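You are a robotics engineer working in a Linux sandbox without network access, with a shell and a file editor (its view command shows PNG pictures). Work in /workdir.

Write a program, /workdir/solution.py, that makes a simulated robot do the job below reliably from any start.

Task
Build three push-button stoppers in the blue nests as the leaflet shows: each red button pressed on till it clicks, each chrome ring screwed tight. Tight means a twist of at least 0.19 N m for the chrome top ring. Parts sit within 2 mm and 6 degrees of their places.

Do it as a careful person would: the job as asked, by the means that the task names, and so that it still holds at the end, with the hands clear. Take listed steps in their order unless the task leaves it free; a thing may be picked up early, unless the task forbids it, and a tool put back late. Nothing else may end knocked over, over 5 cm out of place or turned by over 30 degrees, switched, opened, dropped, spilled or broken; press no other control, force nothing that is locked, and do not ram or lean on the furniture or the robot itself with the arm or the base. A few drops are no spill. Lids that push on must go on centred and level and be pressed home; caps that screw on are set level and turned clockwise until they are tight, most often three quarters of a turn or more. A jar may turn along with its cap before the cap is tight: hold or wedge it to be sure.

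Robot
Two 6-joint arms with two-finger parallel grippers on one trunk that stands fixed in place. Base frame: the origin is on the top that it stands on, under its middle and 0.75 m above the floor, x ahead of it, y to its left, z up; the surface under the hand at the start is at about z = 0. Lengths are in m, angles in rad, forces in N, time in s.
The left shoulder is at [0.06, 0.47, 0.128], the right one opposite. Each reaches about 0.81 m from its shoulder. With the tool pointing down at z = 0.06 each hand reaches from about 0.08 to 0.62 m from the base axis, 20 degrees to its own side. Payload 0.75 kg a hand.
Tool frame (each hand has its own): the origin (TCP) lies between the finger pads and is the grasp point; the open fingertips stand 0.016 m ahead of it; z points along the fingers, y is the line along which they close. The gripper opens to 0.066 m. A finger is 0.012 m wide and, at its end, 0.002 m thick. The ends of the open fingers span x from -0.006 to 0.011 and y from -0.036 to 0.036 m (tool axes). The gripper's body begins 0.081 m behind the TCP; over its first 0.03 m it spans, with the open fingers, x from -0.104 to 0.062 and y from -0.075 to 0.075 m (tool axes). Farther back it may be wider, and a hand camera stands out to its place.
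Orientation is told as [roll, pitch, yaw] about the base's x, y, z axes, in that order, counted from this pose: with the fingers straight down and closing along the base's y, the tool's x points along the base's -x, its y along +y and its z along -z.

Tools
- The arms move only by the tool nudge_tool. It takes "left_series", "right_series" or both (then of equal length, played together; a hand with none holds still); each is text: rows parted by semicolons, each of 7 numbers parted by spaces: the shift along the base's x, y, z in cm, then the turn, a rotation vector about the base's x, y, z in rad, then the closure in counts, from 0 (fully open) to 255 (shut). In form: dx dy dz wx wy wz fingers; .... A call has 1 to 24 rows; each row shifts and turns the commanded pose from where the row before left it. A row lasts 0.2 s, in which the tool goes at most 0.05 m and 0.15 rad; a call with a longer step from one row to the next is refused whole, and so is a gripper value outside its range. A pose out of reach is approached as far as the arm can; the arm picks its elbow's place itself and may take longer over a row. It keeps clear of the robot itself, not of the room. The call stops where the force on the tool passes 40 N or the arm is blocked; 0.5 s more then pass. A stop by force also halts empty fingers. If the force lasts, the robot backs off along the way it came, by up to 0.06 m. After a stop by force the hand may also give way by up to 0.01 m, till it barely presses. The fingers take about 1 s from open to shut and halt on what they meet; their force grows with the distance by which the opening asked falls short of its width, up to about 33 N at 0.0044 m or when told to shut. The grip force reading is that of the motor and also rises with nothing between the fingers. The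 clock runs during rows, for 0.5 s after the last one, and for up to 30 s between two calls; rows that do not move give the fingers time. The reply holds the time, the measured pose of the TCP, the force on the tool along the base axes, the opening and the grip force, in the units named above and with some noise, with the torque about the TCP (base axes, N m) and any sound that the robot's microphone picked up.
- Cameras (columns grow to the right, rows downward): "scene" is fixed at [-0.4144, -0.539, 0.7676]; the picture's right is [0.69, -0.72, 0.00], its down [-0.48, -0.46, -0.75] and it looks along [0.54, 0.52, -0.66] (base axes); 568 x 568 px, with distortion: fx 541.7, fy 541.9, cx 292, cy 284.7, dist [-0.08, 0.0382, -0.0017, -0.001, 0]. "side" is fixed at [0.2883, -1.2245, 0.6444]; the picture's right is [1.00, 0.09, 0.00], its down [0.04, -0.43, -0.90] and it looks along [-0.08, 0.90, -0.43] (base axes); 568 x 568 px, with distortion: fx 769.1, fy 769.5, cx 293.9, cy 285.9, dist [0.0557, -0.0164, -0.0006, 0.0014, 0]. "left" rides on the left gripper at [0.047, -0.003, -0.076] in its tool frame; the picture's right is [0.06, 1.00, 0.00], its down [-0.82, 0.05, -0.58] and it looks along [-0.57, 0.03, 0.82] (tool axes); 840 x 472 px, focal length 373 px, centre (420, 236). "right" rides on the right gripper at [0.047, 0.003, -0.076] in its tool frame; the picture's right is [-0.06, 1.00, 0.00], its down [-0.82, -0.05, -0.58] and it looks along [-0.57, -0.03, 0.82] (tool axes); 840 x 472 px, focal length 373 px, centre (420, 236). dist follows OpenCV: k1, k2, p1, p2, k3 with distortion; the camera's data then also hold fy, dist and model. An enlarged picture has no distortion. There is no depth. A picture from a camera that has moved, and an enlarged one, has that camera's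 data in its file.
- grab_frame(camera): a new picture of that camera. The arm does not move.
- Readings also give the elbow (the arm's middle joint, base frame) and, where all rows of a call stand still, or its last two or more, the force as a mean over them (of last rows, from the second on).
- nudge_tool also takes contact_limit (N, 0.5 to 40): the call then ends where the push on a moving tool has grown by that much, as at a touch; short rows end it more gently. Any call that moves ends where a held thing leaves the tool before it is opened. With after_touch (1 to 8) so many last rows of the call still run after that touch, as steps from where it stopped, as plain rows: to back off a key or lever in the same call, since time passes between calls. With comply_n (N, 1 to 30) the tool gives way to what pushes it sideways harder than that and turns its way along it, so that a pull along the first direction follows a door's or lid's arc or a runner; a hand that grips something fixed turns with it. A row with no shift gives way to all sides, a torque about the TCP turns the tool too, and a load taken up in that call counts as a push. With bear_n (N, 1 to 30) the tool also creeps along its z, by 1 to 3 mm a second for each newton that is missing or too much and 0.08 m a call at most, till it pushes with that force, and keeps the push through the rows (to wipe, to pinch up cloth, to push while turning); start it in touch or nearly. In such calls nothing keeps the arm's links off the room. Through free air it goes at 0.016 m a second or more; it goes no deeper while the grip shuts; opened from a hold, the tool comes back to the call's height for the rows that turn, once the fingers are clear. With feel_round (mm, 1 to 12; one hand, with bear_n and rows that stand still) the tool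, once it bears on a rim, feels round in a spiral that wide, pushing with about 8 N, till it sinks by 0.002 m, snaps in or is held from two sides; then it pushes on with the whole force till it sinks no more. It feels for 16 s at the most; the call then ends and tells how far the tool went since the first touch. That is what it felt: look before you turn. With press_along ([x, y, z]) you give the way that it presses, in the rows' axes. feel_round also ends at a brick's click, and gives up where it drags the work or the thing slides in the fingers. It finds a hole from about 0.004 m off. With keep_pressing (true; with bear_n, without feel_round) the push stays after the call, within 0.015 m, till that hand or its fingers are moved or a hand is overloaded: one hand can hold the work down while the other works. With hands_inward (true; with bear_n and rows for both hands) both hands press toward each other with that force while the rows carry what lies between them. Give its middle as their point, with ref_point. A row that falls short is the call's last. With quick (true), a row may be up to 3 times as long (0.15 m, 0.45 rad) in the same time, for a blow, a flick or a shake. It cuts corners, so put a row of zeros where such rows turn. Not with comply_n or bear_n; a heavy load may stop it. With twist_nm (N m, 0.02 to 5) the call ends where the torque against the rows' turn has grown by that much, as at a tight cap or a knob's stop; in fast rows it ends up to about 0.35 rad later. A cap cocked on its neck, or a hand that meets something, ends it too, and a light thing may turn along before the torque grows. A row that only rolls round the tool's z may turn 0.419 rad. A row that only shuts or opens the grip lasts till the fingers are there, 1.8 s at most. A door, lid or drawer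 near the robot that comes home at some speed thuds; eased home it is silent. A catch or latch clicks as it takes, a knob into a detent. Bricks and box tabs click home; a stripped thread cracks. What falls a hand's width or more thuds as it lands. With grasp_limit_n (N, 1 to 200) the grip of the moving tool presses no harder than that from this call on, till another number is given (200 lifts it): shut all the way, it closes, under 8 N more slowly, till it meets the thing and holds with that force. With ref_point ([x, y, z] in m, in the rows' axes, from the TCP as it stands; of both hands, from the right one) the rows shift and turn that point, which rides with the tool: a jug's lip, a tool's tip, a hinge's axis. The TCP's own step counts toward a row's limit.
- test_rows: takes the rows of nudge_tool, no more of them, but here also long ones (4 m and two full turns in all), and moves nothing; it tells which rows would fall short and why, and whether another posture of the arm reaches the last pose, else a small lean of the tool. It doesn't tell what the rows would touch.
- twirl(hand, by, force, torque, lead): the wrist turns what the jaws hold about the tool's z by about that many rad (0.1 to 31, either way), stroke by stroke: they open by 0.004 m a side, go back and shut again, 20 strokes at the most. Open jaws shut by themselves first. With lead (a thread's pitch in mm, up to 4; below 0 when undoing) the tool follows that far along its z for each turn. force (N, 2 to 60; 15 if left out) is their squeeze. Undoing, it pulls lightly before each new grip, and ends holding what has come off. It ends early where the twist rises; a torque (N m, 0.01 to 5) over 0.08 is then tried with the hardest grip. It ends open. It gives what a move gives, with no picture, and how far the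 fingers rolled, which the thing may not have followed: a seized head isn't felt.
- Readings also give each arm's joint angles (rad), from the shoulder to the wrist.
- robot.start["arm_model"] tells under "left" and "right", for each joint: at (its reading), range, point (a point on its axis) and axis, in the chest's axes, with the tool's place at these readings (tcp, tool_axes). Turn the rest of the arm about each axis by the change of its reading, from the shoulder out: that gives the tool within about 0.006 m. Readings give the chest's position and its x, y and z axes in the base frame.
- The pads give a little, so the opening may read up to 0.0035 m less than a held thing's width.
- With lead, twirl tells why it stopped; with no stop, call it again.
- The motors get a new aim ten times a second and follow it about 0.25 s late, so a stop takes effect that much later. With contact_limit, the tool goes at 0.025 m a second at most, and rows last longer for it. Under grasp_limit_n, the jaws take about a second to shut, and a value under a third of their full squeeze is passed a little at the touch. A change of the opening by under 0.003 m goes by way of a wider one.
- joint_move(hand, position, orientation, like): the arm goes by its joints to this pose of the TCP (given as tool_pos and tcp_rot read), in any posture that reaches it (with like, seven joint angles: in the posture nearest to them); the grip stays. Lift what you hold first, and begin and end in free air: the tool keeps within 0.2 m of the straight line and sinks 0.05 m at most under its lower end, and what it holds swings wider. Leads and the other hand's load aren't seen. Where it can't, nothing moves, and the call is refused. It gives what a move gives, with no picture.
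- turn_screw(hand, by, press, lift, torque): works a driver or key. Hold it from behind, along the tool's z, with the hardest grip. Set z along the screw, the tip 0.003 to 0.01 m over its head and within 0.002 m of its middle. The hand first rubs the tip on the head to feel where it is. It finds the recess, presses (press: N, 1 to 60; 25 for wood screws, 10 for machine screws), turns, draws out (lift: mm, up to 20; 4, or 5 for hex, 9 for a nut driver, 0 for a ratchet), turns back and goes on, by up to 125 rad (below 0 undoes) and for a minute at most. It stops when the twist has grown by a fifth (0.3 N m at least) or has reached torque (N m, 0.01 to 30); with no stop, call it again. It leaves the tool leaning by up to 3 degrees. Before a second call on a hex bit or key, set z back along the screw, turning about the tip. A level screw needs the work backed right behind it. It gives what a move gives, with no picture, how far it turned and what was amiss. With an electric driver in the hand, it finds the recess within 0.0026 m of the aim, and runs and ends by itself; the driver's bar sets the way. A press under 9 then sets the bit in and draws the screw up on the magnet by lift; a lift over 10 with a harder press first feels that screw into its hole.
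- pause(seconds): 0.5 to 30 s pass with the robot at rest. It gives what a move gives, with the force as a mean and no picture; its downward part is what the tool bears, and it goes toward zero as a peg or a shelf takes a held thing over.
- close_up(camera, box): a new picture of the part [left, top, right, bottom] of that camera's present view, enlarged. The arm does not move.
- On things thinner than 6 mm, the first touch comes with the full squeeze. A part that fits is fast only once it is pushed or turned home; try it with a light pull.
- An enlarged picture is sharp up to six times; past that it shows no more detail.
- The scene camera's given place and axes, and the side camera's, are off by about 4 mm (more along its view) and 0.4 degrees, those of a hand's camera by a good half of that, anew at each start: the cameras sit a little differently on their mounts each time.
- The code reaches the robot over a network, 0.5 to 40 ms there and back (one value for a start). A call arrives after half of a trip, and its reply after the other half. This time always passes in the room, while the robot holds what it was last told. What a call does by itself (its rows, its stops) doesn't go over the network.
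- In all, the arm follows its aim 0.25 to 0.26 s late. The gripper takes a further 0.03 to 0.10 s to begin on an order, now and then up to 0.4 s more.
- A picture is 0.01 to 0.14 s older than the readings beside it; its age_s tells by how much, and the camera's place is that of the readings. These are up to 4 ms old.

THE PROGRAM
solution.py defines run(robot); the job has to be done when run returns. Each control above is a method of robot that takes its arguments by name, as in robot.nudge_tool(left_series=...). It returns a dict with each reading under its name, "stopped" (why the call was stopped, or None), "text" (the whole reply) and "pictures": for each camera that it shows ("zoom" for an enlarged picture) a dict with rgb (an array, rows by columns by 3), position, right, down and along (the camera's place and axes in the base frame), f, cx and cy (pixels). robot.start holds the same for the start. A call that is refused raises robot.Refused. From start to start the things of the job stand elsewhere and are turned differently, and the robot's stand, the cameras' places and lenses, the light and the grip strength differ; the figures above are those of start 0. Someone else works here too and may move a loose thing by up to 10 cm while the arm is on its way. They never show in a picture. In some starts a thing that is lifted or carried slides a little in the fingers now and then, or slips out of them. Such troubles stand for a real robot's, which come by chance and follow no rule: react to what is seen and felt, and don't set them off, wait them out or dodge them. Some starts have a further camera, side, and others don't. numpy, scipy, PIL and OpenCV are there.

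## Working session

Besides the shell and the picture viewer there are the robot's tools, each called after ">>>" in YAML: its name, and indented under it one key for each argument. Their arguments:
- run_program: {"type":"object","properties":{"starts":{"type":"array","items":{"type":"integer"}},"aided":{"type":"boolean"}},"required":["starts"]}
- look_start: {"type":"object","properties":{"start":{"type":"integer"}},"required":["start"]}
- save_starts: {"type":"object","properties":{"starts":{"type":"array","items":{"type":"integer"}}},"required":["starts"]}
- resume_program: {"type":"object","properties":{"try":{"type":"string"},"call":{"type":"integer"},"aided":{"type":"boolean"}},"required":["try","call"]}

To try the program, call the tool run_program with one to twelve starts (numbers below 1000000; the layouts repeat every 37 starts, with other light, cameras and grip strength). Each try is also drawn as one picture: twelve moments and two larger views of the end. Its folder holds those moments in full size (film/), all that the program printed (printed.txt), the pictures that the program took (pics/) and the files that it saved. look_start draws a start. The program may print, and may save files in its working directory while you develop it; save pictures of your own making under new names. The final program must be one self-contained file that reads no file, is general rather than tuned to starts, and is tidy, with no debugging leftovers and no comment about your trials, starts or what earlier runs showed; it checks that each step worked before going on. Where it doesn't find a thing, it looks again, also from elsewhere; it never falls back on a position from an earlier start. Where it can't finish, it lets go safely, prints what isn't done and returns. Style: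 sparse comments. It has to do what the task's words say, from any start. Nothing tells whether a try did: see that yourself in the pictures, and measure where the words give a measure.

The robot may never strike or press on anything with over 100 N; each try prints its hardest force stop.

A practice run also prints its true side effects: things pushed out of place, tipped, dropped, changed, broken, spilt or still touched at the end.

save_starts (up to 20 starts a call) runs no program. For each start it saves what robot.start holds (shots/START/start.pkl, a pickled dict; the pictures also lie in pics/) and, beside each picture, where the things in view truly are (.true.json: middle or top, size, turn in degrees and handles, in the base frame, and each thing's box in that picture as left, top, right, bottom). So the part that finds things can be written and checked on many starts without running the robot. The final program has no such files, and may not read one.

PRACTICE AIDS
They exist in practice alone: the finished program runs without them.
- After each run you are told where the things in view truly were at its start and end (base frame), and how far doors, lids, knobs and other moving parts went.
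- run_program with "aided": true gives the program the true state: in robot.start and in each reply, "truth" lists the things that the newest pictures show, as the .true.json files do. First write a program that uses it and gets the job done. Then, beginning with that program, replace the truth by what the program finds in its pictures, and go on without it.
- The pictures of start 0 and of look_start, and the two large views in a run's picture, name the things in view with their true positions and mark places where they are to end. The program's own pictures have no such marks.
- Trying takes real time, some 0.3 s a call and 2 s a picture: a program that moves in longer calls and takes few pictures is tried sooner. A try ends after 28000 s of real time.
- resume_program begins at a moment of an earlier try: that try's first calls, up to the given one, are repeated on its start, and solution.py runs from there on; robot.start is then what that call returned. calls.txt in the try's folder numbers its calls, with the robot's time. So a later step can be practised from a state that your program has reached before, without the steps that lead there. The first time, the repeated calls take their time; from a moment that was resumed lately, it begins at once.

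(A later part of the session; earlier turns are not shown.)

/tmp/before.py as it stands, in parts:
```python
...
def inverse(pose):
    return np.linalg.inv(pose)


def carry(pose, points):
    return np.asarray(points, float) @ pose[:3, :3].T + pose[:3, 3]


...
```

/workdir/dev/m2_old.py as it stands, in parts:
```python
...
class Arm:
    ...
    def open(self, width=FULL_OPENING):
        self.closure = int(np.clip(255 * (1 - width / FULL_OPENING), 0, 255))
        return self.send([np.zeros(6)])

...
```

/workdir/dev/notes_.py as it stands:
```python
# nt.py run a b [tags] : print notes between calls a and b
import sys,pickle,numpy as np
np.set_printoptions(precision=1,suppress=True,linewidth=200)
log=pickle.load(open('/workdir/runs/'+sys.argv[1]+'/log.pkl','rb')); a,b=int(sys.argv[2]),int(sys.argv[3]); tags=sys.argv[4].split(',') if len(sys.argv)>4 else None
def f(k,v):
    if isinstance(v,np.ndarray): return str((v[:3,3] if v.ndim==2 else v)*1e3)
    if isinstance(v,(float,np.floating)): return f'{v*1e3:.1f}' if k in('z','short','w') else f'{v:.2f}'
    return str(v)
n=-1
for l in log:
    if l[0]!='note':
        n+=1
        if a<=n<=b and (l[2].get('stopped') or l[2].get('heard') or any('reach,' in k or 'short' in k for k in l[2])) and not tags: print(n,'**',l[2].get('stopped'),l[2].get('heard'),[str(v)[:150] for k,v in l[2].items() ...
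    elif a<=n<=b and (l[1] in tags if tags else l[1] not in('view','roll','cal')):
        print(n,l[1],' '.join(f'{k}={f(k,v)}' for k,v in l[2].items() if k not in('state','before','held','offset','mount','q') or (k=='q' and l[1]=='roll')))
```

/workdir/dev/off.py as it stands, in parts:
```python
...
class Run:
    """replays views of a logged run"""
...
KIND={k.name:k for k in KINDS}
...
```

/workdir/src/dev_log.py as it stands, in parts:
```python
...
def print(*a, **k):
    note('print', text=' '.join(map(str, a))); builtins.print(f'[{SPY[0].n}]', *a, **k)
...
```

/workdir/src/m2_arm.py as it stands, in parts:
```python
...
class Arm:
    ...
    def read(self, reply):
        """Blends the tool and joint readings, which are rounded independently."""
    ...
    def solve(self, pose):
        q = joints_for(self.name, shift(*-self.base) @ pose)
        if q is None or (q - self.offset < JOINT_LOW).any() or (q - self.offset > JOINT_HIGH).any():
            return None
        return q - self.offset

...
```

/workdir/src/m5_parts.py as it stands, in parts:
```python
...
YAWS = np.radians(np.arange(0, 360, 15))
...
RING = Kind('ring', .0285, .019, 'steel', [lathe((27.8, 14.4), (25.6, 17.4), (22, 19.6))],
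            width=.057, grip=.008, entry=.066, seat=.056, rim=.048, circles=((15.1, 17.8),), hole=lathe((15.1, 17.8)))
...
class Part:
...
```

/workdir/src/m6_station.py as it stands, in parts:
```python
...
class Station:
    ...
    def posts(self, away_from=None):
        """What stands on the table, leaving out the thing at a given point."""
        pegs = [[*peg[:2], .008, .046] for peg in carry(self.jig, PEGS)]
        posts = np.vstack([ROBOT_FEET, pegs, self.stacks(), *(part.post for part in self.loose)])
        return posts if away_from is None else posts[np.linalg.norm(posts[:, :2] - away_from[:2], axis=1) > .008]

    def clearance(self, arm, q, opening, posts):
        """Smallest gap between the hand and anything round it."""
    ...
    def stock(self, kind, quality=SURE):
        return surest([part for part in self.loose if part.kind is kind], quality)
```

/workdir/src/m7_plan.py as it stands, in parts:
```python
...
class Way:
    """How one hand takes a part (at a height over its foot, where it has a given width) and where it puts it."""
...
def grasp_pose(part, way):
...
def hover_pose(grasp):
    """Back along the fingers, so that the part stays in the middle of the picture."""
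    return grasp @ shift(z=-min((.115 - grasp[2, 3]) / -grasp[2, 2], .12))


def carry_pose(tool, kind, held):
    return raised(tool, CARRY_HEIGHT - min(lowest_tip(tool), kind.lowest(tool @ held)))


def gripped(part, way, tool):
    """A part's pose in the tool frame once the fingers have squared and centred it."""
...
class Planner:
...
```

```bash
cd /workdir; cat src/m1_geom.py src/m2_arm.py
```

```text
"""Builds three push-button stoppers in the blue nests, in the order of the leaflet."""
from dataclasses import dataclass, replace
from itertools import product

import cv2
import numpy as np
from scipy.optimize import least_squares
from scipy.spatial.transform import Rotation

MM = 1e-3


class Failed(Exception):
    """A step did not work out."""


class Jammed(Failed):
    """A part does not go into its nest."""


# ---------------------------------------------------------------- geometry

def shift(x=0., y=0., z=0.):
    pose = np.eye(4)
    pose[:3, 3] = x, y, z
    return pose


def turn(x=0., y=0., z=0.):
    pose = np.eye(4)
    pose[:3, :3] = cv2.Rodrigues(np.array([x, y, z], float))[0]
    return pose


def inverse(pose):
    return np.linalg.inv(pose)


def carry(pose, points):
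    return np.asarray(points, float) @ pose[:3, :3].T + pose[:3, 3]


def step_between(a, b):
    """Shift and rotation vector, in base axes, that take pose a to pose b."""
    return np.r_[b[:3, 3] - a[:3, 3], Rotation.from_matrix(b[:3, :3] @ a[:3, :3].T).as_rotvec()]


def stepped(pose, step):
    out = pose.copy()
    out[:3, :3] = turn(*step[3:])[:3, :3] @ pose[:3, :3]
    out[:3, 3] += step[:3]
    return out


def raised(pose, height):
    return shift(z=height) @ pose


def tool_pose(position, yaw=0., lean=0.):
    """Fingers down; a positive lean points them away from the camera's side."""
    return shift(*position) @ turn(z=yaw) @ turn(y=np.pi - lean)


def heading(vector):
    return np.arctan2(vector[1], vector[0])


def wrapped(angle):
    return (angle + np.pi) % (2 * np.pi) - np.pi


def distance(a, b):
    return np.hypot(a[0] - b[0], a[1] - b[1])


def ramp(x, low, high):
    return np.clip((x - low) / (high - low), 0, 1)


# ---------------------------------------------------------------- kinematics

SHOULDER = {'left': np.array([.06, .47, .128]), 'right': np.array([.06, -.47, .128])}
JOINT_SIGN = {'left': np.array([-1, 1, 1, -1, 1, -1]), 'right': np.ones(6)}
LINKS = np.array([[0, 0, 0], [.05955, 0, .3], [0, 0, .2], [0, 0, .1], [0, 0, .1048], [0, 0, .095]])
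JOINT_AXIS = (2, 1, 1, 2, 1, 2)
JOINT_LOW = np.array([-2.9, -1.7, .5, -2.9, -1.7, -2.93])
JOINT_HIGH = np.array([2.9, 1.15, 2.95, 2.9, 2.1, 2.93])


def forward(hand, q, jacobian=False):
    pose, columns = shift(*SHOULDER[hand]), []
    for angle, axis, link in zip(q, JOINT_AXIS, LINKS):
        columns.append(np.r_[pose[:3, 3], pose[:3, axis]])
        pose = pose @ turn(*np.eye(3)[axis] * angle) @ shift(*link)
    if not jacobian:
        return pose
    points, axes = np.hsplit(np.array(columns), 2)
    return pose, np.r_[np.cross(axes, pose[:3, 3] - points).T, axes.T]


def joints_for(hand, pose):
    """Elbow-up solution, or None if the wrist is out of reach."""
    upper, fore = np.linalg.norm(LINKS[1]), LINKS[2, 2] + LINKS[3, 2]
    crook = np.arctan2(LINKS[1, 0], LINKS[1, 2])
    x, y, z = carry(pose, -LINKS[4] - LINKS[5]) - SHOULDER[hand]
    cosine = (x * x + y * y + z * z - upper ** 2 - fore ** 2) / (2 * upper * fore)
    if abs(cosine) > 1:
        return None
    bend = np.arccos(cosine)
    waist = np.arctan2(y, x)
    shoulder = np.arctan2(np.hypot(x, y), z) - np.arctan2(fore * np.sin(bend), upper + fore * cosine) - crook
    wrist = (turn(z=waist) @ turn(y=shoulder + bend + crook)).T @ pose
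    return np.array([waist, shoulder, bend + crook, np.arctan2(wrist[1, 2], wrist[0, 2]),
                     np.arccos(np.clip(wrist[2, 2], -1, 1)), np.arctan2(wrist[2, 1], -wrist[2, 0])])


# ---------------------------------------------------------------- arms

FULL_OPENING = .066
FINGER_TINT = np.array([1.025, 1.02, .955])
FELT = np.array([0, 1, 1, 0, 1, 0], bool)


def joint_lag(q, slack):
    """How far the command leads each joint; slack runs from -1 to 1 across the band in which friction holds it."""
    droop = np.interp(q[1], [-.45, 0, .2, .6], [-.010, -.014, -.022, -.029])
    friction = np.array([.0025, np.clip(.015 + .011 * q[1], .010, .023), .0075, .003, .0045, .003])
    return np.array([0, droop, -.004, 0, 0, 0]) + slack * friction


class Arm:
    def __init__(self, robot, name):
        self.robot, self.name = robot, name
        self.offset, self.base = np.zeros(6), np.zeros(3)
        self.slack = np.zeros(6)
        self.closure, self.sounds = 0, ''
        self.read(robot.start)
        picture = robot.start['pictures'][name]
        self.mount = self.stated_mount = inverse(forward(name, self.q)) @ camera_pose(picture)
        grey = np.median(np.r_[picture['rgb'][260:300, 20:120], picture['rgb'][262:290, 720:820]], axis=(0, 1)) + 1
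        self.white_balance = grey.mean() / grey * FINGER_TINT

    def read(self, reply):
        """Blends the tool and joint readings, which are rounded independently."""
        value = lambda key: np.array(reply[f'{self.name}_{key}'])
        q = value('joint angles')[[0, 1, 3, 4, 5, 6]] * JOINT_SIGN[self.name]
        told = shift(*value('tool_pos'))
        told[:3, :3] = Rotation.from_euler('xyz', value('tcp_rot')).as_matrix() @ np.diag([-1, 1, -1])
        pose, jacobian = forward(self.name, q, True)
        weight = np.array([7, 7, 7, 1, 1, 1])
        self.q = q + np.linalg.lstsq(np.r_[jacobian * weight[:, None], np.eye(6)],
                                     np.r_[step_between(pose, told) * weight, np.zeros(6)], rcond=None)[0]
        self.width, self.twist = float(value('grip_width')), -value('ft_torque') @ pose[:3, 2]
        self.sounds += str(reply.get('heard', ''))
        self.force = np.array(reply.get(f'{self.name}_mean force', value('contact_force')))
        torques = -jacobian.T @ np.r_[self.force, value('ft_torque') + np.cross(self.force, .2 * pose[:3, 2])]
        self.effort = (torques + [0, .57, .1, 0, 0, 0]) / [.16, 1.63 + 1.21 * q[1], 1.5, .06, .29, .02]
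        return reply

    def pose_at(self, q):
        return shift(*self.base) @ forward(self.name, q + self.offset)

    @property
    def pose(self):
        return self.pose_at(self.q)

    def solve(self, pose):
        q = joints_for(self.name, shift(*-self.base) @ pose)
        if q is None or (q - self.offset < JOINT_LOW).any() or (q - self.offset > JOINT_HIGH).any():
            return None
        return q - self.offset

    def text(self, steps):
        return ';'.join(' '.join(f'{v:.5f}' for v in np.r_[step[:3] * 100, step[3:]]) + f' {self.closure}'
                        for step in steps)

    def send(self, steps, **options):
        before = self.q
        for first in range(0, len(steps), 24):
            series = {f'{self.name}_series': self.text(steps[first:first + 24])}
            try:
                reply = self.read(self.robot.nudge_tool(**series, **options))
            except self.robot.Refused as refusal:
                raise Failed(f'a move was refused: {refusal}') from None
            if reply['stopped']:
                break
        sliding = ((self.q - before) * np.sign(self.effort) > .0015) & (abs(self.effort) > .55)
        self.slack = np.where(FELT, np.clip(self.effort * np.where(sliding, 2, 1.1), -1, 1), self.slack)
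        return reply

    def command(self, q, slack):
        return forward(self.name, q + joint_lag(q, slack))

    def follow(self, path, rest=2, **options):
        """Plays a path of joint angles, leading each joint by its droop and friction."""
        here, aims = self.q, [self.command(self.q, self.slack)]
        for q in path:
            slack = np.where(abs(q - here) > .001, np.sign(q - here), self.slack)
            if len(aims) == 1 and abs(slack - self.slack)[1:3].max() > .4:
                aims.append(self.command(here, slack))
            aims.append(self.command(q, slack))
            here, self.slack = q, slack
        steps = []
        for a, b in zip(aims, aims[1:]):
            step = step_between(a, b)
            count = int(max(np.linalg.norm(step[:3]) / .048, np.linalg.norm(step[3:]) / .145)) + 1
            steps += [step / count] * count
        return self.send(steps + [np.zeros(6)] * rest, **options)

    def line(self, start, goal, stride):
        step = step_between(start, goal)
        count = int(max(np.linalg.norm(step[:3]) / stride, np.linalg.norm(step[3:]) / .12)) + 1
        path = [self.solve(stepped(start, step * (k + 1) / count)) for k in range(count)]
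        if any(q is None for q in path):
            raise Failed(f'the {self.name} arm cannot reach that far')
        return path

    def move(self, goal, stride=.02, rest=2, **options):
        return self.follow(self.line(self.pose, goal, stride), rest, **options)

    def steer(self, goal, point, **options):
        """One short, exact step that takes a point riding with the tool to where the goal pose puts it.

        Turning rows and reversing joints are less exact, so small errors of either sort are left alone."""
        before, pose = self.q, self.pose
        if np.linalg.norm(step_between(pose, goal)[3:]) < .014:
            goal = shift(*(carry(goal, point) - carry(pose, point)) * [.9, .9, 1]) @ pose
        target = self.line(pose, goal, 1)[-1]
        moving = abs(target - before) > np.array([1.2, 5, 6, 4, 8, 4]) * 1e-3
        slack = np.where(moving, np.sign(target - before), self.slack)
        step = step_between(self.command(before, self.slack), self.command(target, slack))
        if np.linalg.norm(step[:3]) > .045 or np.linalg.norm(step[3:]) > .1:
            return self.move(goal, **options)
        if np.linalg.norm(step[3:]) < .011:
            step[3:] = 0
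        reply = self.send([step, np.zeros(6), np.zeros(6)], **options)
        crept = np.clip(slack + (target - self.q) / (joint_lag(target, 1) - joint_lag(target, 0)), -1, 1)
        self.slack = np.where(FELT, self.slack, np.where(abs(self.q - before) > .001, np.sign(self.q - before), crept))
        return reply

    def can_reach(self, goal):
        """Asks the robot, which also knows where the arm would meet its own body."""
        if self.solve(goal) is None:
            return False
        step = step_between(forward(self.name, self.q), forward(self.name, self.solve(goal)))
        reply = self.robot.test_rows(**{f'{self.name}_series': self.text([step])})
        return f'{self.name} hand would fall short' not in reply

    def set_opening(self, width):
        self.closure = int(np.clip(255 * (1 - width / FULL_OPENING), 0, 255))

    def grip(self, width, **options):
        self.set_opening(width)
        return self.send([np.zeros(6)], **options)

    def look(self):
        picture = self.robot.grab_frame(camera=self.name)['pictures'][self.name]
        q = joints_for(self.name, camera_pose(picture) @ inverse(self.stated_mount))
        return View(self, picture, self.q if q is None else q, self.width)
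```

```bash
cd /workdir; cat dev/off.py | head -80; cat dev/pl3.py; cat src/dev_log.py; ls runs | tail -14
```

```text
# offline helpers: load modules and stored pictures
import sys,pickle,glob,json,os
import numpy as np, cv2
np.set_printoptions(precision=1,suppress=True,linewidth=200)
for f in sorted(glob.glob(os.environ.get('SRC','/workdir/src')+'/m[0-9]*.py')): exec(compile(open(f).read(),f,'exec'))
def pic(f):
    p=json.load(open(f[:-4]+'.json')); p['rgb']=cv2.imread(f)[:,:,::-1].copy(); return p
class Fake:
    def __init__(s,run):
        s.log=pickle.load(open(run+'/log.pkl','rb')); s.start=dict(s.log[0][2]); s.run=run
        s.start['pictures']={h:pic(f'{run}/pics/000_{h}.png') for h in SHOULDER}
    def frames(s):
        fs=[f for f in sorted(glob.glob(s.run+'/pics/*.png')) if '/000_' not in f]
        ii=[i for i,l in enumerate(s.log) if l[0]=='grab_frame']
        return list(zip(fs,ii))
def mkview(arm,f,w=.066):
    p=pic(f); return View(arm,p,joints_for(arm.name,camera_pose(p)@inverse(arm.stated_mount)),w)
def draw(view,items,crop=None,k=1,g=.7):
    im=(255*(np.clip(view.image,0,255)/255)**g).astype(np.uint8)[:,:,::-1].copy()
    im=cv2.resize(im,None,fx=k,fy=k,interpolation=cv2.INTER_CUBIC)
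    for outline,pose,col in items:
        for P,n,a,b in outline(view,pose):
            for u in view.project(carry(pose,P))*k:
                if 0<=u[0]<im.shape[1] and 0<=u[1]<im.shape[0]: im[int(u[1]),int(u[0])]=col
    if crop is not None:
        l,t,r,b=[int(c*k) for c in crop]; im=cv2.copyMakeBorder(im,900,900,900,900,0)[t+900:b+900,l+900:r+900]
    return im
def sheet(ims,cols,f='/workdir/v/m.png'):
    h=max(i.shape[0] for i in ims); w=max(i.shape[1] for i in ims)
    W=np.zeros((h*((len(ims)+cols-1)//cols),w*cols,3),np.uint8)
    for i,im in enumerate(ims): W[h*(i//cols):h*(i//cols)+im.shape[0],w*(i%cols):w*(i%cols)+im.shape[1]]=im
    cv2.imwrite(f,W)
class Run:
    """replays views of a logged run"""
    def __init__(s,name):
        s.F=F=Fake('/workdir/runs/'+name); s.log=F.log; s.S=S=Station(F); s.name=name
        cal=[l[2] for l in s.log if l[:2]==('note','cal')]
        if cal:
            S.jig=cal[0]['jig']
            for a in S.arms:
                c=cal[0]['arms'][a.name]; a.offset,a.mount=c[:2]
                if len(c)>2: a.base=c[2]
        s.arms={a.name:a for a in S.arms}; s.truth={}
        if cal and 'leaflet' in cal[0]: S.leaflet=cal[0]['leaflet']
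        if cal and 'wb' in cal[0]:
            for a in S.arms: a.white_balance=cal[0]['wb'][a.name]
        if os.path.exists(F.run+'/recal.pkl') and not os.environ.get('RAW'):
            S.jig,c=pickle.load(open(F.run+'/recal.pkl','rb'))
            for a in S.arms: a.offset,a.mount,a.base,a.white_balance=c[a.name]
        s.views=[]
        for i,l in enumerate(s.log):
            if l[:2]==('note','view'):
                tags={}
                for m in s.log[i+1:]:
                    if m[0]!='note' or m[1]=='view': break
                    tags[m[1]]=m[2]
                s.views.append(dict(l[2],i=i,tags=tags))
            elif l[0]!='note':
                for o in l[2].get('truth') or []: s.truth.setdefault(tuple(o['centre']),o)
        fs=sorted([f for f in glob.glob(F.run+'/pics/*.png') if '/000_' not in f and f.endswith(('left.png','right.png'))],key=lambda f:int(os.path.basename(f).split('_')[0]))
        for d,f in zip(s.views,fs): d['f']=f; assert d['h'] in f
        if len(fs)!=len(s.views): print('views',len(s.views),'files',len(fs))
    def view(s,d):
        if isinstance(d,int): d=[v for v in s.views if v['n']==d][0]
        a=s.arms[d['h']]; v=View(a,pic(d['f']),d['q'],d['w']); v.n=d['n']; return v
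def kind_of(o): return [k for k in KINDS if o['name'].endswith(k.name) and (k is not RING or 'spring' not in o['name'])][0]
RUNS=['012_start41','012_start12','012_start51','012_start18']
def episodes(R):
    """groups views by grip: list of dict tag->view record"""
    out=[]
    for d in R.views:
        for t,x in d['tags'].items():
            if t=='gripped': out.append({'kind':[k for k in KINDS if k.name==x['kind']][0]})
            if out and t in('gripped','inhand','aside','over','entry','seated','after'): out[-1][t]=d; out[-1].update({k:v for k,v in x.items() if k in('held','index')})
    return out

def recal(R):
    S=R.S; end=[i for i,l in enumerate(R.log) if l[:2]==('note','cal')][0]; C=None; first=set()
    for a in S.arms: a.offset,a.mount,a.base=np.zeros(6),a.stated_mount,np.zeros(3)
    for d in R.views:
# fallen parts touching things near the jig: how many are stuck
exec(open('/workdir/dev/off.py').read())
import time,collections
from multiprocessing import Pool
if len(sys.argv)>2: exec(open(sys.argv[2]).read())
def case(seed):
    rng=np.random.default_rng(seed); R=Run(f'018_start{8+seed%12}'); S=R.S; P=Planner(S)
    kind=[VALVE,GASKET,BODY,SPRING,BUTTON][seed%5]
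    st=[l[2] for l in R.log if l[:2]==('note','fit') and l[2]['kind']==kind.name][rng.integers(3)]['state']
    S.fitted[:]=st['fitted']; S.loose=[Part(KIND[n],*x) for n,*x in st['loose']]
    old=S.stock(kind)[0]; S.loose.remove(old); G=S.nest(S.fitted.index(min(S.fitted)))@shift(z=kind.seat)@turn(z=np.pi)
    while True:
        xy=carry(S.jig,[rng.uniform(-.1,.1),rng.uniform(-.18,.18),0])
        tilt=rng.choice((0,*kind.tilts)); p=Part(kind,shift(*xy[:2],S.floor(xy))@kind.rest(tilt,rng.uniform(0,7)),1,True)
        pts=carry(p.pose,np.vstack([*kind.pieces,*[np.linspace(c[0],c[-48],8) for c in kind.pieces]])); gap=from_posts(pts,S.posts()).min()
        if 0<gap<.015 and all(S.floor(x)<=x[2]+.001 for x in pts): break
    S.loose.append(p); s=''; t=time.time()
    for leg in range(6):
        w=P.route(p,G)
        if w.arm is None: s+=' STUCK'; break
        s+=f' | {w.arm.name[0]} c{w.cost:.0f} l{w.lean}'
        if w.target is G: s+=' goal'; break
        p.pose=w.target; s+=f' ->{np.degrees(np.arccos(w.target[2,2])):.0f}'
    return kind.name,int(tilt),s,carry(inverse(S.jig),xy),gap,time.time()-t
D=Pool(2).map(case,range(int(sys.argv[1])),1); C=collections.defaultdict(list)
for k,t,s,xy,gap,dt in D: C[k,t>0].append('goal' in s)
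print({f'{k}{"F" if t else ""}':f'{sum(v)}/{len(v)}' for (k,t),v in sorted(C.items())},sum('goal' in d[2] for d in D),'max time',round(max(d[5] for d in D)))
print(' ; '.join(f'{k} {t} {(xy[:2]*1e3).round()} g{gap*1e3:.0f}{s}' for k,t,s,xy,gap,dt in sorted(D,key=lambda d:d[:2]) if 'goal' not in s))


# ---- dev harness
import pickle, traceback, builtins, time
LOG = []
SPY = []
class Spy:
    def __init__(s, r):
        s.r = r; s.start = r.start; s.Refused = r.Refused; s.rec('start', {}, r.start); s.n = 0; s.t = 0; SPY.append(s)
    def rec(s, name, kw, r):
        d = {k: v for k, v in r.items() if k not in ('pictures', 'text')}
        if name != 'grab_frame' and name != 'start': d.pop('truth', None)
        LOG.append((name, kw, d)); s.t = r.get('time_s', getattr(s, 't', 0))
    def __getattr__(s, name):
        def call(**kw):
            r = getattr(s.r, name)(**kw); s.rec(name, kw, r); s.n += 1; return r
        return call
def note(tag, **kw): LOG.append(('note', tag, kw))
def print(*a, **k):
    note('print', text=' '.join(map(str, a))); builtins.print(f'[{SPY[0].n}]', *a, **k)
_look = Arm.look
def look(self):
    v = _look(self); v.n = self.robot.n; note('view', n=v.n, h=self.name, q=v.q, w=v.opening, offset=self.offset.copy(), mount=self.mount.copy()); return v
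Arm.look = look
_calibrate = Station.calibrate
def calibrate(self):
    _calibrate(self); note('cal', jig=self.jig, arms={a.name: (a.offset, a.mount, a.base) for a in self.arms}, leaflet=self.leaflet, wb={a.name: a.white_balance for a in self.arms})
Station.calibrate = calibrate
def traced(cls, name, before=None, after=None):
    f = getattr(cls, name)
    def g(self, *a, **k):
        b = before(self, *a, **k) if before else None
        if b is not None: note(name, **b)
        r = f(self, *a, **k)
        if after: note(name + '>', **after(self, r, *a, **k))
        return r
    setattr(cls, name, g)
def state(job): return dict(fitted=list(job.fitted), stems=job.stems.copy(), loose=[(p.kind.name, p.pose, p.quality, p.lug_seen) for p in job.station.loose],
                            arms={a.name: (a.slack.copy(), a.closure) for a in job.station.arms})
traced(Job, 'fit', lambda j, part, index: dict(kind=part.kind.name, at=part.middle, index=index, quality=part.quality, state=state(j)))
traced(Job, 'tighten', lambda j, index: dict(index=index, state=state(j)), lambda j, r, index: dict(ok=r))
traced(Job, 'screw', None, lambda j, r, index: dict(angle=r[0], tight=r[1], twists=np.array([l[2][h + '_ft_torque'][2] * 1e-3 for l in LOG[-9:] if l[0] == 'nudge_tool' and 'bear_n' in l[1] for h in SHOULDER if h + '_series' in l[1]])))
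traced(Job, 'inspect', None, lambda j, r, view, kind, index: dict(kind=kind.name, index=index, ok=r, stem=j.stems[index].copy()))
traced(Job, 'recover', lambda j, h: dict(kind=h.kind.name))
def _s(j, kind, count, enough=0): return dict(kind=kind.name, count=count) if len(j.station.stock(kind)) < count else None
traced(Job, 'search', _s)
def tilt(p): return float(np.degrees(np.arccos(np.clip(p.pose[2, 2], -1, 1))))
traced(Job, 'examine', lambda j, p, e=0: dict(kind=p.kind.name, at=p.middle, tilt=tilt(p), quality=p.quality), lambda j, r, p, e=0: dict(at=r.middle, tilt=tilt(r), quality=r.quality) if r else {})
traced(Handling, 'pick', lambda h: dict(kind=h.kind.name, arm=h.arm.name, yaw=h.way.yaw, lean=h.way.lean, put_yaw=h.way.put_yaw, cost=h.way.cost, grip=h.way.grip, target=h.way.target[:3, 3]))
_sight = Handling.sight
def sight(h):
    ok = False
    try: r = _sight(h); ok = True; return r
    finally: note('sight>', ok=ok, pose=h.part.pose, kind=h.kind.name)
Handling.sight = sight
_check = Handling.check_hold
def check_hold(h):
    before = h.held; r = _check(h); note('hold', kind=h.kind.name, before=before, held=h.held, slid=r, d=step_between(before, h.held)); return r
Handling.check_hold = check_hold
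_lower = lower
def lower(arm, pose, point, *a, **k):
    r = _lower(arm, pose, point, *a, **k); note('descend>', short=r, z=carry(arm.pose, point)[2], miss=carry(arm.pose, point) - carry(pose, point)); return r
_line_up = line_up
def line_up(arm, pose, point):
    _line_up(arm, pose, point); note('line_up>', miss=carry(arm.pose, point) - carry(pose, point), tilt=step_between(pose, arm.pose)[3:])
traced(Handling, 'press', None, lambda h, r, *a: dict(ok=r, z=carry(h.arm.pose, h.foot)[2]))
traced(Handling, 'let_go', lambda h: dict(kind=h.kind.name))
_run = run
def run(robot):
    try: _run(Spy(robot))
    except Exception: builtins.print(traceback.format_exc()[-700:])
    finally: pickle.dump(LOG, open('log.pkl', 'wb')); builtins.print('end', SPY[0].n, SPY[0].t)
_part_at = Station.part_at
def part_at(self, view, kind, point, seen):
    r = _part_at(self, view, kind, point, seen); note('part_at', at=r.middle, tilt=tilt(r), quality=float(r.quality), seen=len(seen)); return r
Station.part_at = part_at
023_start121
023_start122
024_start123
024_start124
024_start125
024_start126
024_start127
024_start128
024_start129
024_start130
024_start148
024_start149
024_start150
024_start151
```

```bash
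cd /workdir; cat src/m5_parts.py
```

```text
# ---------------------------------------------------------------- parts

YAWS = np.radians(np.arange(0, 360, 15))
FAINT, SURE, CLEAR = .36, .55, .66


def upright(pose):
    return pose[2, 2] > .985


def standing(pose):
    return abs(pose[2, 2]) > .985


def facing(view, pose):
    """1 where the camera looks straight at a part's top, -1 at its foot."""
    return pose[:3, 2] @ (view.eye - pose[:3, 3]) / np.linalg.norm(view.eye - pose[:3, 3])


@dataclass(eq=False)
class Kind:
    """A part's frame has its origin in the middle of its foot, z along its axis, x toward the body's lug.

    Heights are those of the foot, over the table: where it meets the stack (entry) and where it belongs (seat).
    The fingertips stay above the rim. A fallen part rests with its axis near one of the tilts, in degrees.
    Circles are further edges on its top or foot, as (radius, height) in mm."""
    name: str
    radius: float
    height: float
    colour: str
    pieces: list
    width: float
    grip: float
    entry: float
    seat: float
    rim: float
    tilts: tuple = ()
    circles: tuple = ()
    hole: np.ndarray = None

    def lowest(self, pose):
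        return carry(pose, np.vstack([*self.pieces, [0, 0, 0]]))[:, 2].min()

    def rest(self, tilt, yaw):
        """The pose at that tilt on the table, with its middle over the origin."""
        pose = turn(z=yaw) @ turn(y=np.radians(tilt)) @ shift(z=-self.height / 2)
        return raised(pose, -self.lowest(pose))

    def rests(self, tilt):
        return [self.rest(tilt, yaw) for yaw in (YAWS if tilt % 180 else [0])]

    def outline(self, view, pose, any_ground=False):
        inner = view.colours[self.colour]
        outer = np.ones_like(inner) if any_ground and self.colour in ('steel', 'grey') else 1 - inner
        for piece in self.pieces:
            points, normals = silhouette(view, pose, piece)
            for other in self.pieces:
                if other is not piece and len(points):
                    bare = covered(view, pose, points, other) < -.5
                    points, normals = points[bare], normals[bare]
            yield points, normals, inner, outer
        if self.hole is not None and facing(view, pose) > .3:
            points, normals = silhouette(view, pose, self.hole)
            yield points, -normals, inner, np.ones_like(inner) if self.colour == 'grey' else outer

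    def edges(self, view, pose):
        """Like the outline, but whatever the colours, and with the edges where the part shows against itself."""
        eye, anything = carry(inverse(pose), view.eye)[2], np.ones_like(view.clear)
        circles = [lathe((radius, z)) for radius, z in self.circles
                   if (eye - z * MM) * np.sign(z * MM - self.height / 2) > .03]

        def depth(piece):
            return max(piece[:, 2].min() - eye, eye - piece[:, 2].max())

        for line in self.pieces + circles:
            points, normals = silhouette(view, pose, line)
            for piece in self.pieces:
                if depth(piece) < depth(line) - .001 and len(points):
                    bare = covered(view, pose, points, piece) < -.5
                    points, normals = points[bare], normals[bare]
            yield points, normals, anything, anything


VALVE = Kind('valve', .015, .062, 'steel', [lathe((15, 1.5), (15, 4)), lathe((5, 4), (5, 60), (3, 62))],
             width=.01, grip=.042, entry=.033, seat=.01, rim=.033, tilts=(100, 87), circles=((15, 0),))
GASKET = Kind('gasket', .0145, .004, 'orange', [lathe((14.5, 0), (14.5, 3.2))],
              width=.029, grip=.001, entry=.072, seat=.014, rim=.033, tilts=(90, 65, 42, 20),
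              circles=((6.5, 3.5), (6.5, 0)))
BODY = Kind('body', .027, .042, 'grey', [lathe((25.5, 21), (27, 23), (27, 32), (25.5, 34)),
                                           lathe((24.2, 34), (24.2, 40.5), (23.3, 42)), lathe((16.2, 0), (16.2, 20))],
            width=.054, grip=.029, entry=.072, seat=.018, rim=.033, tilts=(90, 62, 180, 166),
            circles=((10.75, 42), (23.3, 42), (5.5, 0), (16, 0)), hole=lathe((10.75, 42)))
SPRING = Kind('spring', .008, .022, 'wire', [lathe((7.3, .5), (7.8, 1.3), (7.8, 20.7), (7.3, 21.5))],
              width=.016, grip=.015, entry=.072, seat=.04, rim=.06, tilts=(90,))
BUTTON = Kind('button', .014, .016, 'red', [lathe((14, .3), (14, 13.5), (12.5, 16))],
              width=.028, grip=.009, entry=.072, seat=.062, rim=.06, tilts=(88, 180), circles=((6, 0), (14, 0)))
RING = Kind('ring', .0285, .019, 'steel', [lathe((27.8, 14.4), (25.6, 17.4), (22, 19.6))],
            width=.057, grip=.008, entry=.066, seat=.056, rim=.048, circles=((15.1, 17.8),), hole=lathe((15.1, 17.8)))
KINDS = VALVE, GASKET, BODY, SPRING, BUTTON, RING
REVERSIBLE = GASKET, SPRING


@dataclass(eq=False)
class Part:
    kind: Kind
    pose: np.ndarray
    quality: float = 0
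    lug_seen: bool = False

    @property
    def middle(self):
        return carry(self.pose, [0, 0, self.kind.height / 2])

    @property
    def post(self):
        """The upright cylinder round it: x, y, radius, top."""
        points = carry(self.pose, np.vstack(self.kind.pieces))
        return [*self.middle[:2], np.linalg.norm((points - self.middle)[:, :2], axis=1).max(), points[:, 2].max()]

    def update(self, seen):
        """Takes over a new sighting; the lug keeps its heading if that does not show it."""
        if self.lug_seen and not seen.lug_seen and distance(self.middle, seen.middle) < .006:
            seen.pose[:3, :3], seen.lug_seen = self.pose[:3, :3], True
        self.kind, self.pose, self.lug_seen = seen.kind, seen.pose, seen.lug_seen
        self.quality = max(min(seen.quality, 1), self.quality)

    def meets(self, other):
        return distance(self.middle, other.middle) < max(self.kind.radius, other.kind.radius, .016)

    def lies_like(self, other):
        cosine = self.pose[:3, 2] @ other.pose[:3, 2]
        aligned = (abs(cosine) if self.kind in REVERSIBLE else cosine) > .97
        return aligned and self.kind is other.kind and abs(self.middle - other.middle).max() < .012


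def surest(parts, quality):
    return sorted((part for part in parts if part.quality > quality), key=lambda part: -part.quality)


def hide(view, part):
    for piece in part.kind.pieces:
        view.blank(view.clear, carry(part.pose, piece), 2)


def coloured_places(view, kind, rest, cells):
    """Those places on the table where a picture has enough of a part's colour."""
    inner = view.colours[kind.colour]
    window = int(kind.radius * 1.6 * view.focal / view.eye[2]) + 3
    uv = view.project(cells + [0, 0, carry(rest, kind.pieces[0])[:, 2].mean()]).astype(int)
    shown = (uv >= 0).all(1) & (uv < inner.shape[::-1]).all(1) & (np.linalg.norm(cells - view.eye, axis=1) < .52)
    cells, uv = cells[shown], uv[shown]
    return cells[cv2.blur(inner * view.clear, (window, window))[uv[:, 1], uv[:, 0]] > .2][:30000]


def likely_places(view, kind, rest, cells):
    """Scores places on the table by the colours just inside and outside the outline a part would have there."""
    if not len(cells):
        return []
    inner, corners = view.colours[kind.colour], carry(rest, np.vstack(kind.pieces)[::3])
    ways = np.c_[np.cos(ROUND[::3]), np.sin(ROUND[::3]), np.zeros(16)]
    slant = (cells - view.eye)[:, :2] / (view.eye[2] - corners[:, 2].mean())
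    sectors, sector = np.unique(np.round(slant * 8), axis=0, return_inverse=True)
    reach = ways @ corners.T + (sectors / 8 @ ways[:, :2].T)[..., None] * corners[:, 2]
    rim = cells[:, None] + corners[reach.argmax(2)][sector.ravel()]
    margin = ways * np.maximum(np.linalg.norm(cells - view.eye, axis=1), .2)[:, None, None]
    inside, outside = view.project(rim - margin * .01), view.project(rim + margin * .0175)
    seen = sample(view.clear, inside) * sample(view.clear, outside)
    score = (sample(inner, inside) * (1 - sample(inner, outside)) * seen).sum(1) / np.maximum(seen.sum(1), 13)
    places = []
    while score.max() > .42 and len(places) < 8:
        best = cells[score.argmax()]
        places.append((score.max(), shift(*best) @ rest))
        score[np.linalg.norm(cells - best, axis=1) < kind.radius * 1.5] = 0
    return places


def share(view, pose, points, colour):
    """Mean of a colour over those points of a part that the fingers do not hide."""
    uv = view.project(carry(pose, points))[None]
    seen = sample(view.clear, uv)
    return (sample(view.colours[colour], uv) * seen).sum() / max(seen.sum(), 1)


def footprint(view, kind, pose):
    outside = np.ones_like(view.clear)
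    for piece in kind.pieces:
        view.blank(outside, carry(pose, piece), 0)
    return 1 - outside


def filling(view, mask, colour):
    return (colour * view.clear * mask).sum() / max(mask.sum(), 1)


def overlap(view, kind, pose):
    """How much more of a part's colour lies inside its outline than in a band round it."""
    inside, size = footprint(view, kind, pose), 2 * int(.004 * view.focal / np.linalg.norm(pose[:3, 3] - view.eye)) + 1
    colour = cv2.morphologyEx(view.colours[kind.colour], cv2.MORPH_CLOSE, np.ones((size // 2, size // 2)))
    return filling(view, inside, colour) - filling(view, cv2.dilate(inside, np.ones((size, size))) - inside, colour)


def contrast(view, kind, pose, moves=np.zeros((1, 3)), blur=1):
    """How much of a part's edges, after each of some moves, lies along edges in the picture."""
    light = cv2.GaussianBlur(np.log(view.image + 12), (0, 0), blur)
    points, normals = (np.vstack(column)[::blur] for column in list(zip(*kind.edges(view, pose)))[:2])
    uv = view.project(carry(pose, points) + moves[:, None])
    across, along = (np.linalg.norm(sample(light, uv + step) - sample(light, uv - step), axis=2)
                     for step in (1.5 * blur * normals, 1.5 * blur * normals[:, ::-1] * [1, -1]))
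    return (ramp(across - along, .02, .15) * sample(view.clear, uv)).mean(1)


def dimple(view, pose, height):
    """How much darker than the rest the middle of a button's face gets."""
    middle, rest = (sample(view.image, view.project(carry(pose, lathe(*((r, height) for r in radii))))[None])[0, :, 0]
                    for radii in ((2, 3, 4, 5, 6), (9, 10)))
    return 1 - np.percentile(middle + 8, 5) / np.percentile(rest + 8, 10)


def ripple(view, pose):
    """How strongly the brightness along a lying spring follows the pitch of its coils."""
    along = np.linspace(.002, .02, 37)
    ridge = raised(pose, .007)[:3, 3] + along[:, None] * pose[:3, 2]
    light = np.log(sample(view.image, view.project(ridge)[None])[0, :, 0] + 8)
    return abs(np.mean((light - light.mean()) * np.exp(2j * np.pi * along / .0045)))


def coiling(view, pose):
    """How well the picture's grain follows the turns of a spring."""
    light, turns = np.log(view.image[..., 1] + 12), lathe(*((7, z) for z in range(1, 22, 2)))
    du, dv = cv2.Sobel(light, -1, 1, 0) / 8, cv2.Sobel(light, -1, 0, 1) / 8
    uv, onward = (view.project(carry(pose @ turn(z=angle), turns)) for angle in (0, .02))
    uu, mixed, vv = sample(cv2.GaussianBlur(np.dstack([du * du, du * dv, dv * dv]), (0, 0), 1), uv[None])[0].T
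    bearing = heading((onward - uv).T)
    bias = (uu - vv) * np.cos(2 * bearing) + 2 * mixed * np.sin(2 * bearing)
    along, across = (np.sqrt(np.maximum(uu + vv + sign * bias, 0) / 2) for sign in (1, -1))
    return (ramp(across - along, 0, .03) * sample(view.clear, uv[None])[0]).mean()


def looks_right(view, kind, pose):
    """Checks a part's surface: chrome is mottled, and a body's top is smooth even where glare makes it pale."""
    if kind is BODY and upright(pose):
        black = share(view, pose, lathe((6, 42), (14, 42), (20, 42), (26, 32)), 'black') > .45
        smooth = share(view, pose, lathe((15, 42), (19, 42)), 'wire') < .35
        return smooth and (black or turned_to_lug(view, pose) is not None)
    if kind is BODY:
        return filling(view, footprint(view, kind, pose), view.colours['steel']) < .26
    if kind is RING:
        hollow = min(share(view, pose, lathe((5, 17), (10, 17)), colour) for colour in ('steel', 'wire')) < .4
        return hollow and share(view, pose, lathe((19, 19), (22, 19), (25, 17)), 'wire') > .3
    if kind is VALVE:
        stem, foot = lathe((2, 20), (2, 35), (2, 50)), lathe((10, 4))
        pale = share(view, pose, np.r_[stem, foot, foot, foot], 'steel') > .35
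        return pale and share(view, pose, np.r_[stem, foot], 'grey') > .75
    if kind is BUTTON and abs(facing(view, pose)) > .3:
        foot = facing(view, pose) < 0
        return (dimple(view, pose, 0 if foot else 16) > .25) == foot
    return kind is not SPRING or upright(pose) or abs(facing(view, pose)) > .7 or ripple(view, pose) > .1


def locate(view, kind, guess):
    """Fits a part that rests on the table near the guess."""
    spread = [.004, .004, .0005] + ([1e-5] * 3 if abs(guess[2, 2]) > .99 else [.02, .02, .15])
    scale = view.focal / np.linalg.norm(guess[:3, 3] - view.eye)
    return fit_outline(view, kind.outline, guess, spread, (round(.003 * scale) + 1, 3, 2))


def slide(view, kind, guess):
    """The part where, round about the guess, its edges best match the picture's."""
    moves = np.array([[x, y, 0] for x, y in product(range(-30, 31, 2), repeat=2)]) * MM
    scores = contrast(view, kind, guess, moves, 2)
    return Part(kind, shift(*moves[scores.argmax()]) @ guess, scores.max())


def locate_edges(view, kind, guess):
    """Fits a part by its edges, whatever it lies on or leans against; a spring's wire has no steady edge."""
    if kind is SPRING:
        return locate(view, kind, guess)
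    spread = [.003, .003, .001] + ([1e-5] * 3 if abs(guess[2, 2]) > .99 else [.08, .08, .15])
    return fit_outline(view, kind.edges, guess, spread, (5, 3, 2, 2))


def turned_to_lug(view, pose, doubt=9):
    """The body's pose with x toward the white mark on its lug, or None if the mark is not seen."""
    angles = np.radians(np.arange(360))
    ways = np.c_[np.cos(angles), np.sin(angles), np.zeros(360)]
    uv = view.project(carry(pose, np.array([ways * radius + [0, 0, .0332] for radius in (.029, .030, .031, .033)])))
    grey = (sample(view.colours['grey'], uv[:3]) * sample(view.clear, uv[:3])).min(0)
    red = sample(view.image, uv)[..., 0] + 8
    light, tip = np.log(red[:3].mean(0)), np.log(red[3])
    flanks = np.max([np.min([np.roll(ring, side * k) for k in steps], axis=0)
                     for ring, steps in ((light, (5, 6, 7)), (tip, (3, 4, 5))) for side in (-1, 1)], axis=0)
    score = (light - flanks) * grey * np.exp(-.5 * (wrapped(angles) / doubt) ** 2)
    k = score.argmax()
    if score[k] < .45:
        return None
    near = np.arange(-6, 7)
    weight = np.maximum(light[(k + near) % 360] - (light[k] + flanks[k]) / 2, 0)
    return pose @ turn(z=np.radians(k + near @ weight / weight.sum()))


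def sighting(view, kind, pose, quality):
    lug = turned_to_lug(view, pose) if kind is BODY and upright(pose) else None
    return Part(kind, pose, quality) if lug is None else Part(kind, lug, quality + .2, True)


def appraise(view, kind, guess):
    """The part near a guess, rated by how well a close picture bears it out."""
    fit = locate_edges(view, kind, guess)
    if kind is SPRING:
        quality = (min(overlap(view, kind, fit.pose) + .3 * min(fit.support, .55), 1) + coiling(view, fit.pose)) / 2
    else:
        coloured = ramp(filling(view, footprint(view, kind, fit.pose), view.colours[kind.colour]), .1, .3)
        quality = coloured * (contrast(view, kind, fit.pose)[0] + fit.support) / 2 + .04 * standing(fit.pose)
    return sighting(view, kind, fit.pose, quality) if looks_right(view, kind, fit.pose) else Part(kind, fit.pose)


def locate_held(view, kind, held, doubt, reaches, any_ground=False):
    """Fits a part between the fingers, which may have slid along the pads or swung between them."""
    guess, axes, spread = view.tool @ held, view.tool[:3, :3], np.zeros((6, 6))
    spread[:3, :3] = axes * [doubt, .0006, doubt]
    spread[3:, 3:] = axes * [.004, 15 * doubt, .004]
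    spread[:3, 3:] = np.cross(spread[3:, 3:].T, guess[:3, 3] - carry(view.tool, PAD)).T
    return fit_outline(view, lambda *at: kind.outline(*at, any_ground), guess, spread, reaches)


STEM = lathe((5, 14), (5, 70), (3, 72))


def stem_offset(view, nest):
    """How far off a nest's middle the valve stem stands, or None if no stem is seen there."""
    def outline(view, pose):
        points, normals = silhouette(view, pose, STEM, 2)
        upper = points[:, 2] > .031
        yield points[upper], normals[upper], view.colours['grey'], np.ones_like(view.clear)

    fit = fit_outline(view, outline, nest, [.002, .002, .0002, 1e-5, 1e-5, 1e-5], (8, 4, 2, 2))
    offset = (fit.pose - nest)[:3, 3] * [1, 1, 0]
    return offset if fit.support > .7 and np.linalg.norm(offset) < .003 else None


def shows_seated(view, kind, seat):
    """Whether a picture shows a part in its place on the stack."""
    nest = raised(seat, -kind.seat)
    if kind is VALVE:
        return stem_offset(view, nest) is not None
    if kind in (GASKET, SPRING):
        face, colour = (lathe((9, 18), (11, 18)), 'brown') if kind is GASKET else (lathe((7, 61)), 'wire')
        shown = covered(view, nest, face, STEM) < -2
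        if kind is GASKET:
            shown &= covered(view, nest, face, lathe((18, 33))) > 1
        return share(view, nest, face[shown], colour) > .4 if shown.any() else False
    fit = fit_outline(view, lambda *at: kind.outline(*at, kind is not BUTTON), seat,
                      [.0015, .0015, .003, .02, .02, 1e-5], (8, 4, 2, 2))
    if fit.support < (.3 if kind is RING else .55) or abs(fit.pose - seat)[:3, 3].max() > .003:
        return False
    if kind is BODY:
        lug = turned_to_lug(view, fit.pose)
        return lug is not None and abs(wrapped(heading(lug[:, 0]) - heading(seat[:, 0]))) < .1
    return kind is BUTTON or share(view, fit.pose, lathe((20, 19), (24, 18)), 'steel') > .45
```

```bash
cd /workdir; cat > dev/pl4.py <<'E'
exec(open('/workdir/dev/off.py').read())
R=Run('024_start127'); S=R.S; P=Planner(S)
fits=[l[2] for l in R.log if l[:2]==('note','fit')]
st=fits[-1]['state']; print(fits[-1]['at'],st['fitted'],S.jig[:3,3],S.leaflet)
S.fitted[:]=st['fitted']; S.loose=[Part(KIND[n],*x) for n,*x in st['loose']]
for p in S.loose: print(p.kind.name,p.middle*1e3,p.quality)
p=S.stock(RING)[0]; arm=S.arms[1]
print('local',carry(inverse(S.jig),p.middle)*1e3)
for lean in (0,.25,-.25,.5,-.5,.7,-.7,.9,-.9,1.1,-1.1):
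    out=''
    for yaw in YAWS:
        way=Way(0,arm,yaw,lean,RING.grip,RING.width); g=grasp_pose(p,way); held=gripped(p,way,g)
        q=[arm.solve(x) for x in (g,hover_pose(g),carry_pose(g,RING,held))]
        if q[0] is None: out+='   .'; continue
        c=[S.clearance(arm,x,.066,S.posts(p.middle)) for x in q]
        out+='   h' if q[1] is None else '   c' if q[2] is None else f'{min(c)*1e3:4.0f}'
    print(f'{lean:5}',out)
E
OMP_NUM_THREADS=1 python3 dev/pl4.py; python3 dev/notes_.py 024_start127 660 760 'print,fit,pick,examine>,search' | tail -30
```

```text
[ 0.6 -0.3  0. ] [6, 6, 5] [0.3 0.1 0. ] (np.float64(-0.20999999999999966), np.float64(0.21000000000000033))
ring [ 632.1 -253.2    9.3] 0.9200643366676267
local [ 365.6 -326.3    9.3]
    0    .   .   .   .   .   .   .   .   .   .   .   .   .   .   .   .   .   .   .   .   .   .   .   .
 0.25  -74 -72 -68 -60   c   h   .   .   .   .   .   .   .   .   .   .   .   .   .   .   .   .   c -72
-0.25    .   .   .   .   .   .   .   .   .   h   c -33 -34   .   . -48 -59   c   .   .   .   .   .   .
  0.5  -37 -37 -36 -34 -48 -62   c   .   .   .   .   .   .   .   .   .   .   .   .   .   . -34 -36 -37
 -0.5    .   .   .   .   .   .   .   .   . -38 -23 -11  -8   . -23 -38 -52 -64   c   .   .   .   .   .
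  0.7   -8 -18 -23 -25 -43 -59 -73   .   .   .   .   .   .   .   .   .   .   .   .   .   . -26 -16  -8
 -0.7    .   .   .   .   .   .   .   .   . -30 -19 -10  -8 -16 -20 -30 -46 -61 -73   .   .   .   .   .
  0.9   -9 -20 -24 -25 -39 -57 -73   .   .   .   .   .   .   .   .   .   .   .   .   .   . -24 -24  -8
 -0.9    .   .   .   .   .   .   .   .   . -25 -24 -10  -9 -19 -24 -30 -41 -58 -73   .   .   .   .   .
  1.1   -9 -22 -24 -35 -36 -55 -73   .   .   .   .   .   .   .   .   .   .   .   .   .   . -32 -24  -8
 -1.1    .   .   .   .   .   .   .   .   . -38 -38 -38 -38 -38 -38 -38 -38 -56 -73   .   .   .   .   .
677 fit kind=ring at=[ 527.6 -276.4    9.6] index=1 quality=0.87
677 pick kind=ring arm=right yaw=5.24 lean=0.25 put_yaw=1.31 cost=3.59 grip=0.01 target=[265.2  71.6  56. ]
691 print text=a ring slipped out of the fingers
694 search kind=ring count=2
698 examine> at=[ 534.4 -277.1    8.5] tilt=0.00 quality=0.66
698 fit kind=ring at=[ 534.4 -277.1    8.5] index=1 quality=0.66
698 pick kind=ring arm=right yaw=2.36 lean=-0.50 put_yaw=4.97 cost=4.49 grip=0.01 target=[265.2  71.6  56. ]
703 print text=a ring is not where it was
708 examine> 
708 fit kind=ring at=[ 631.  -253.3    9.8] index=1 quality=0.73
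708 print text=a ring is out of reach
710 examine> at=[ 632.  -253.     9.4] tilt=0.00 quality=0.73
710 fit kind=ring at=[ 632.  -253.     9.4] index=1 quality=0.73
710 print text=a ring is out of reach
712 examine> at=[ 632.  -252.9    9.5] tilt=0.00 quality=0.73
712 fit kind=ring at=[405.2  18.9   9.4] index=1 quality=0.94
712 pick kind=ring arm=left yaw=5.76 lean=0.25 put_yaw=5.76 cost=2.81 grip=0.01 target=[265.2  71.6  56. ]
```

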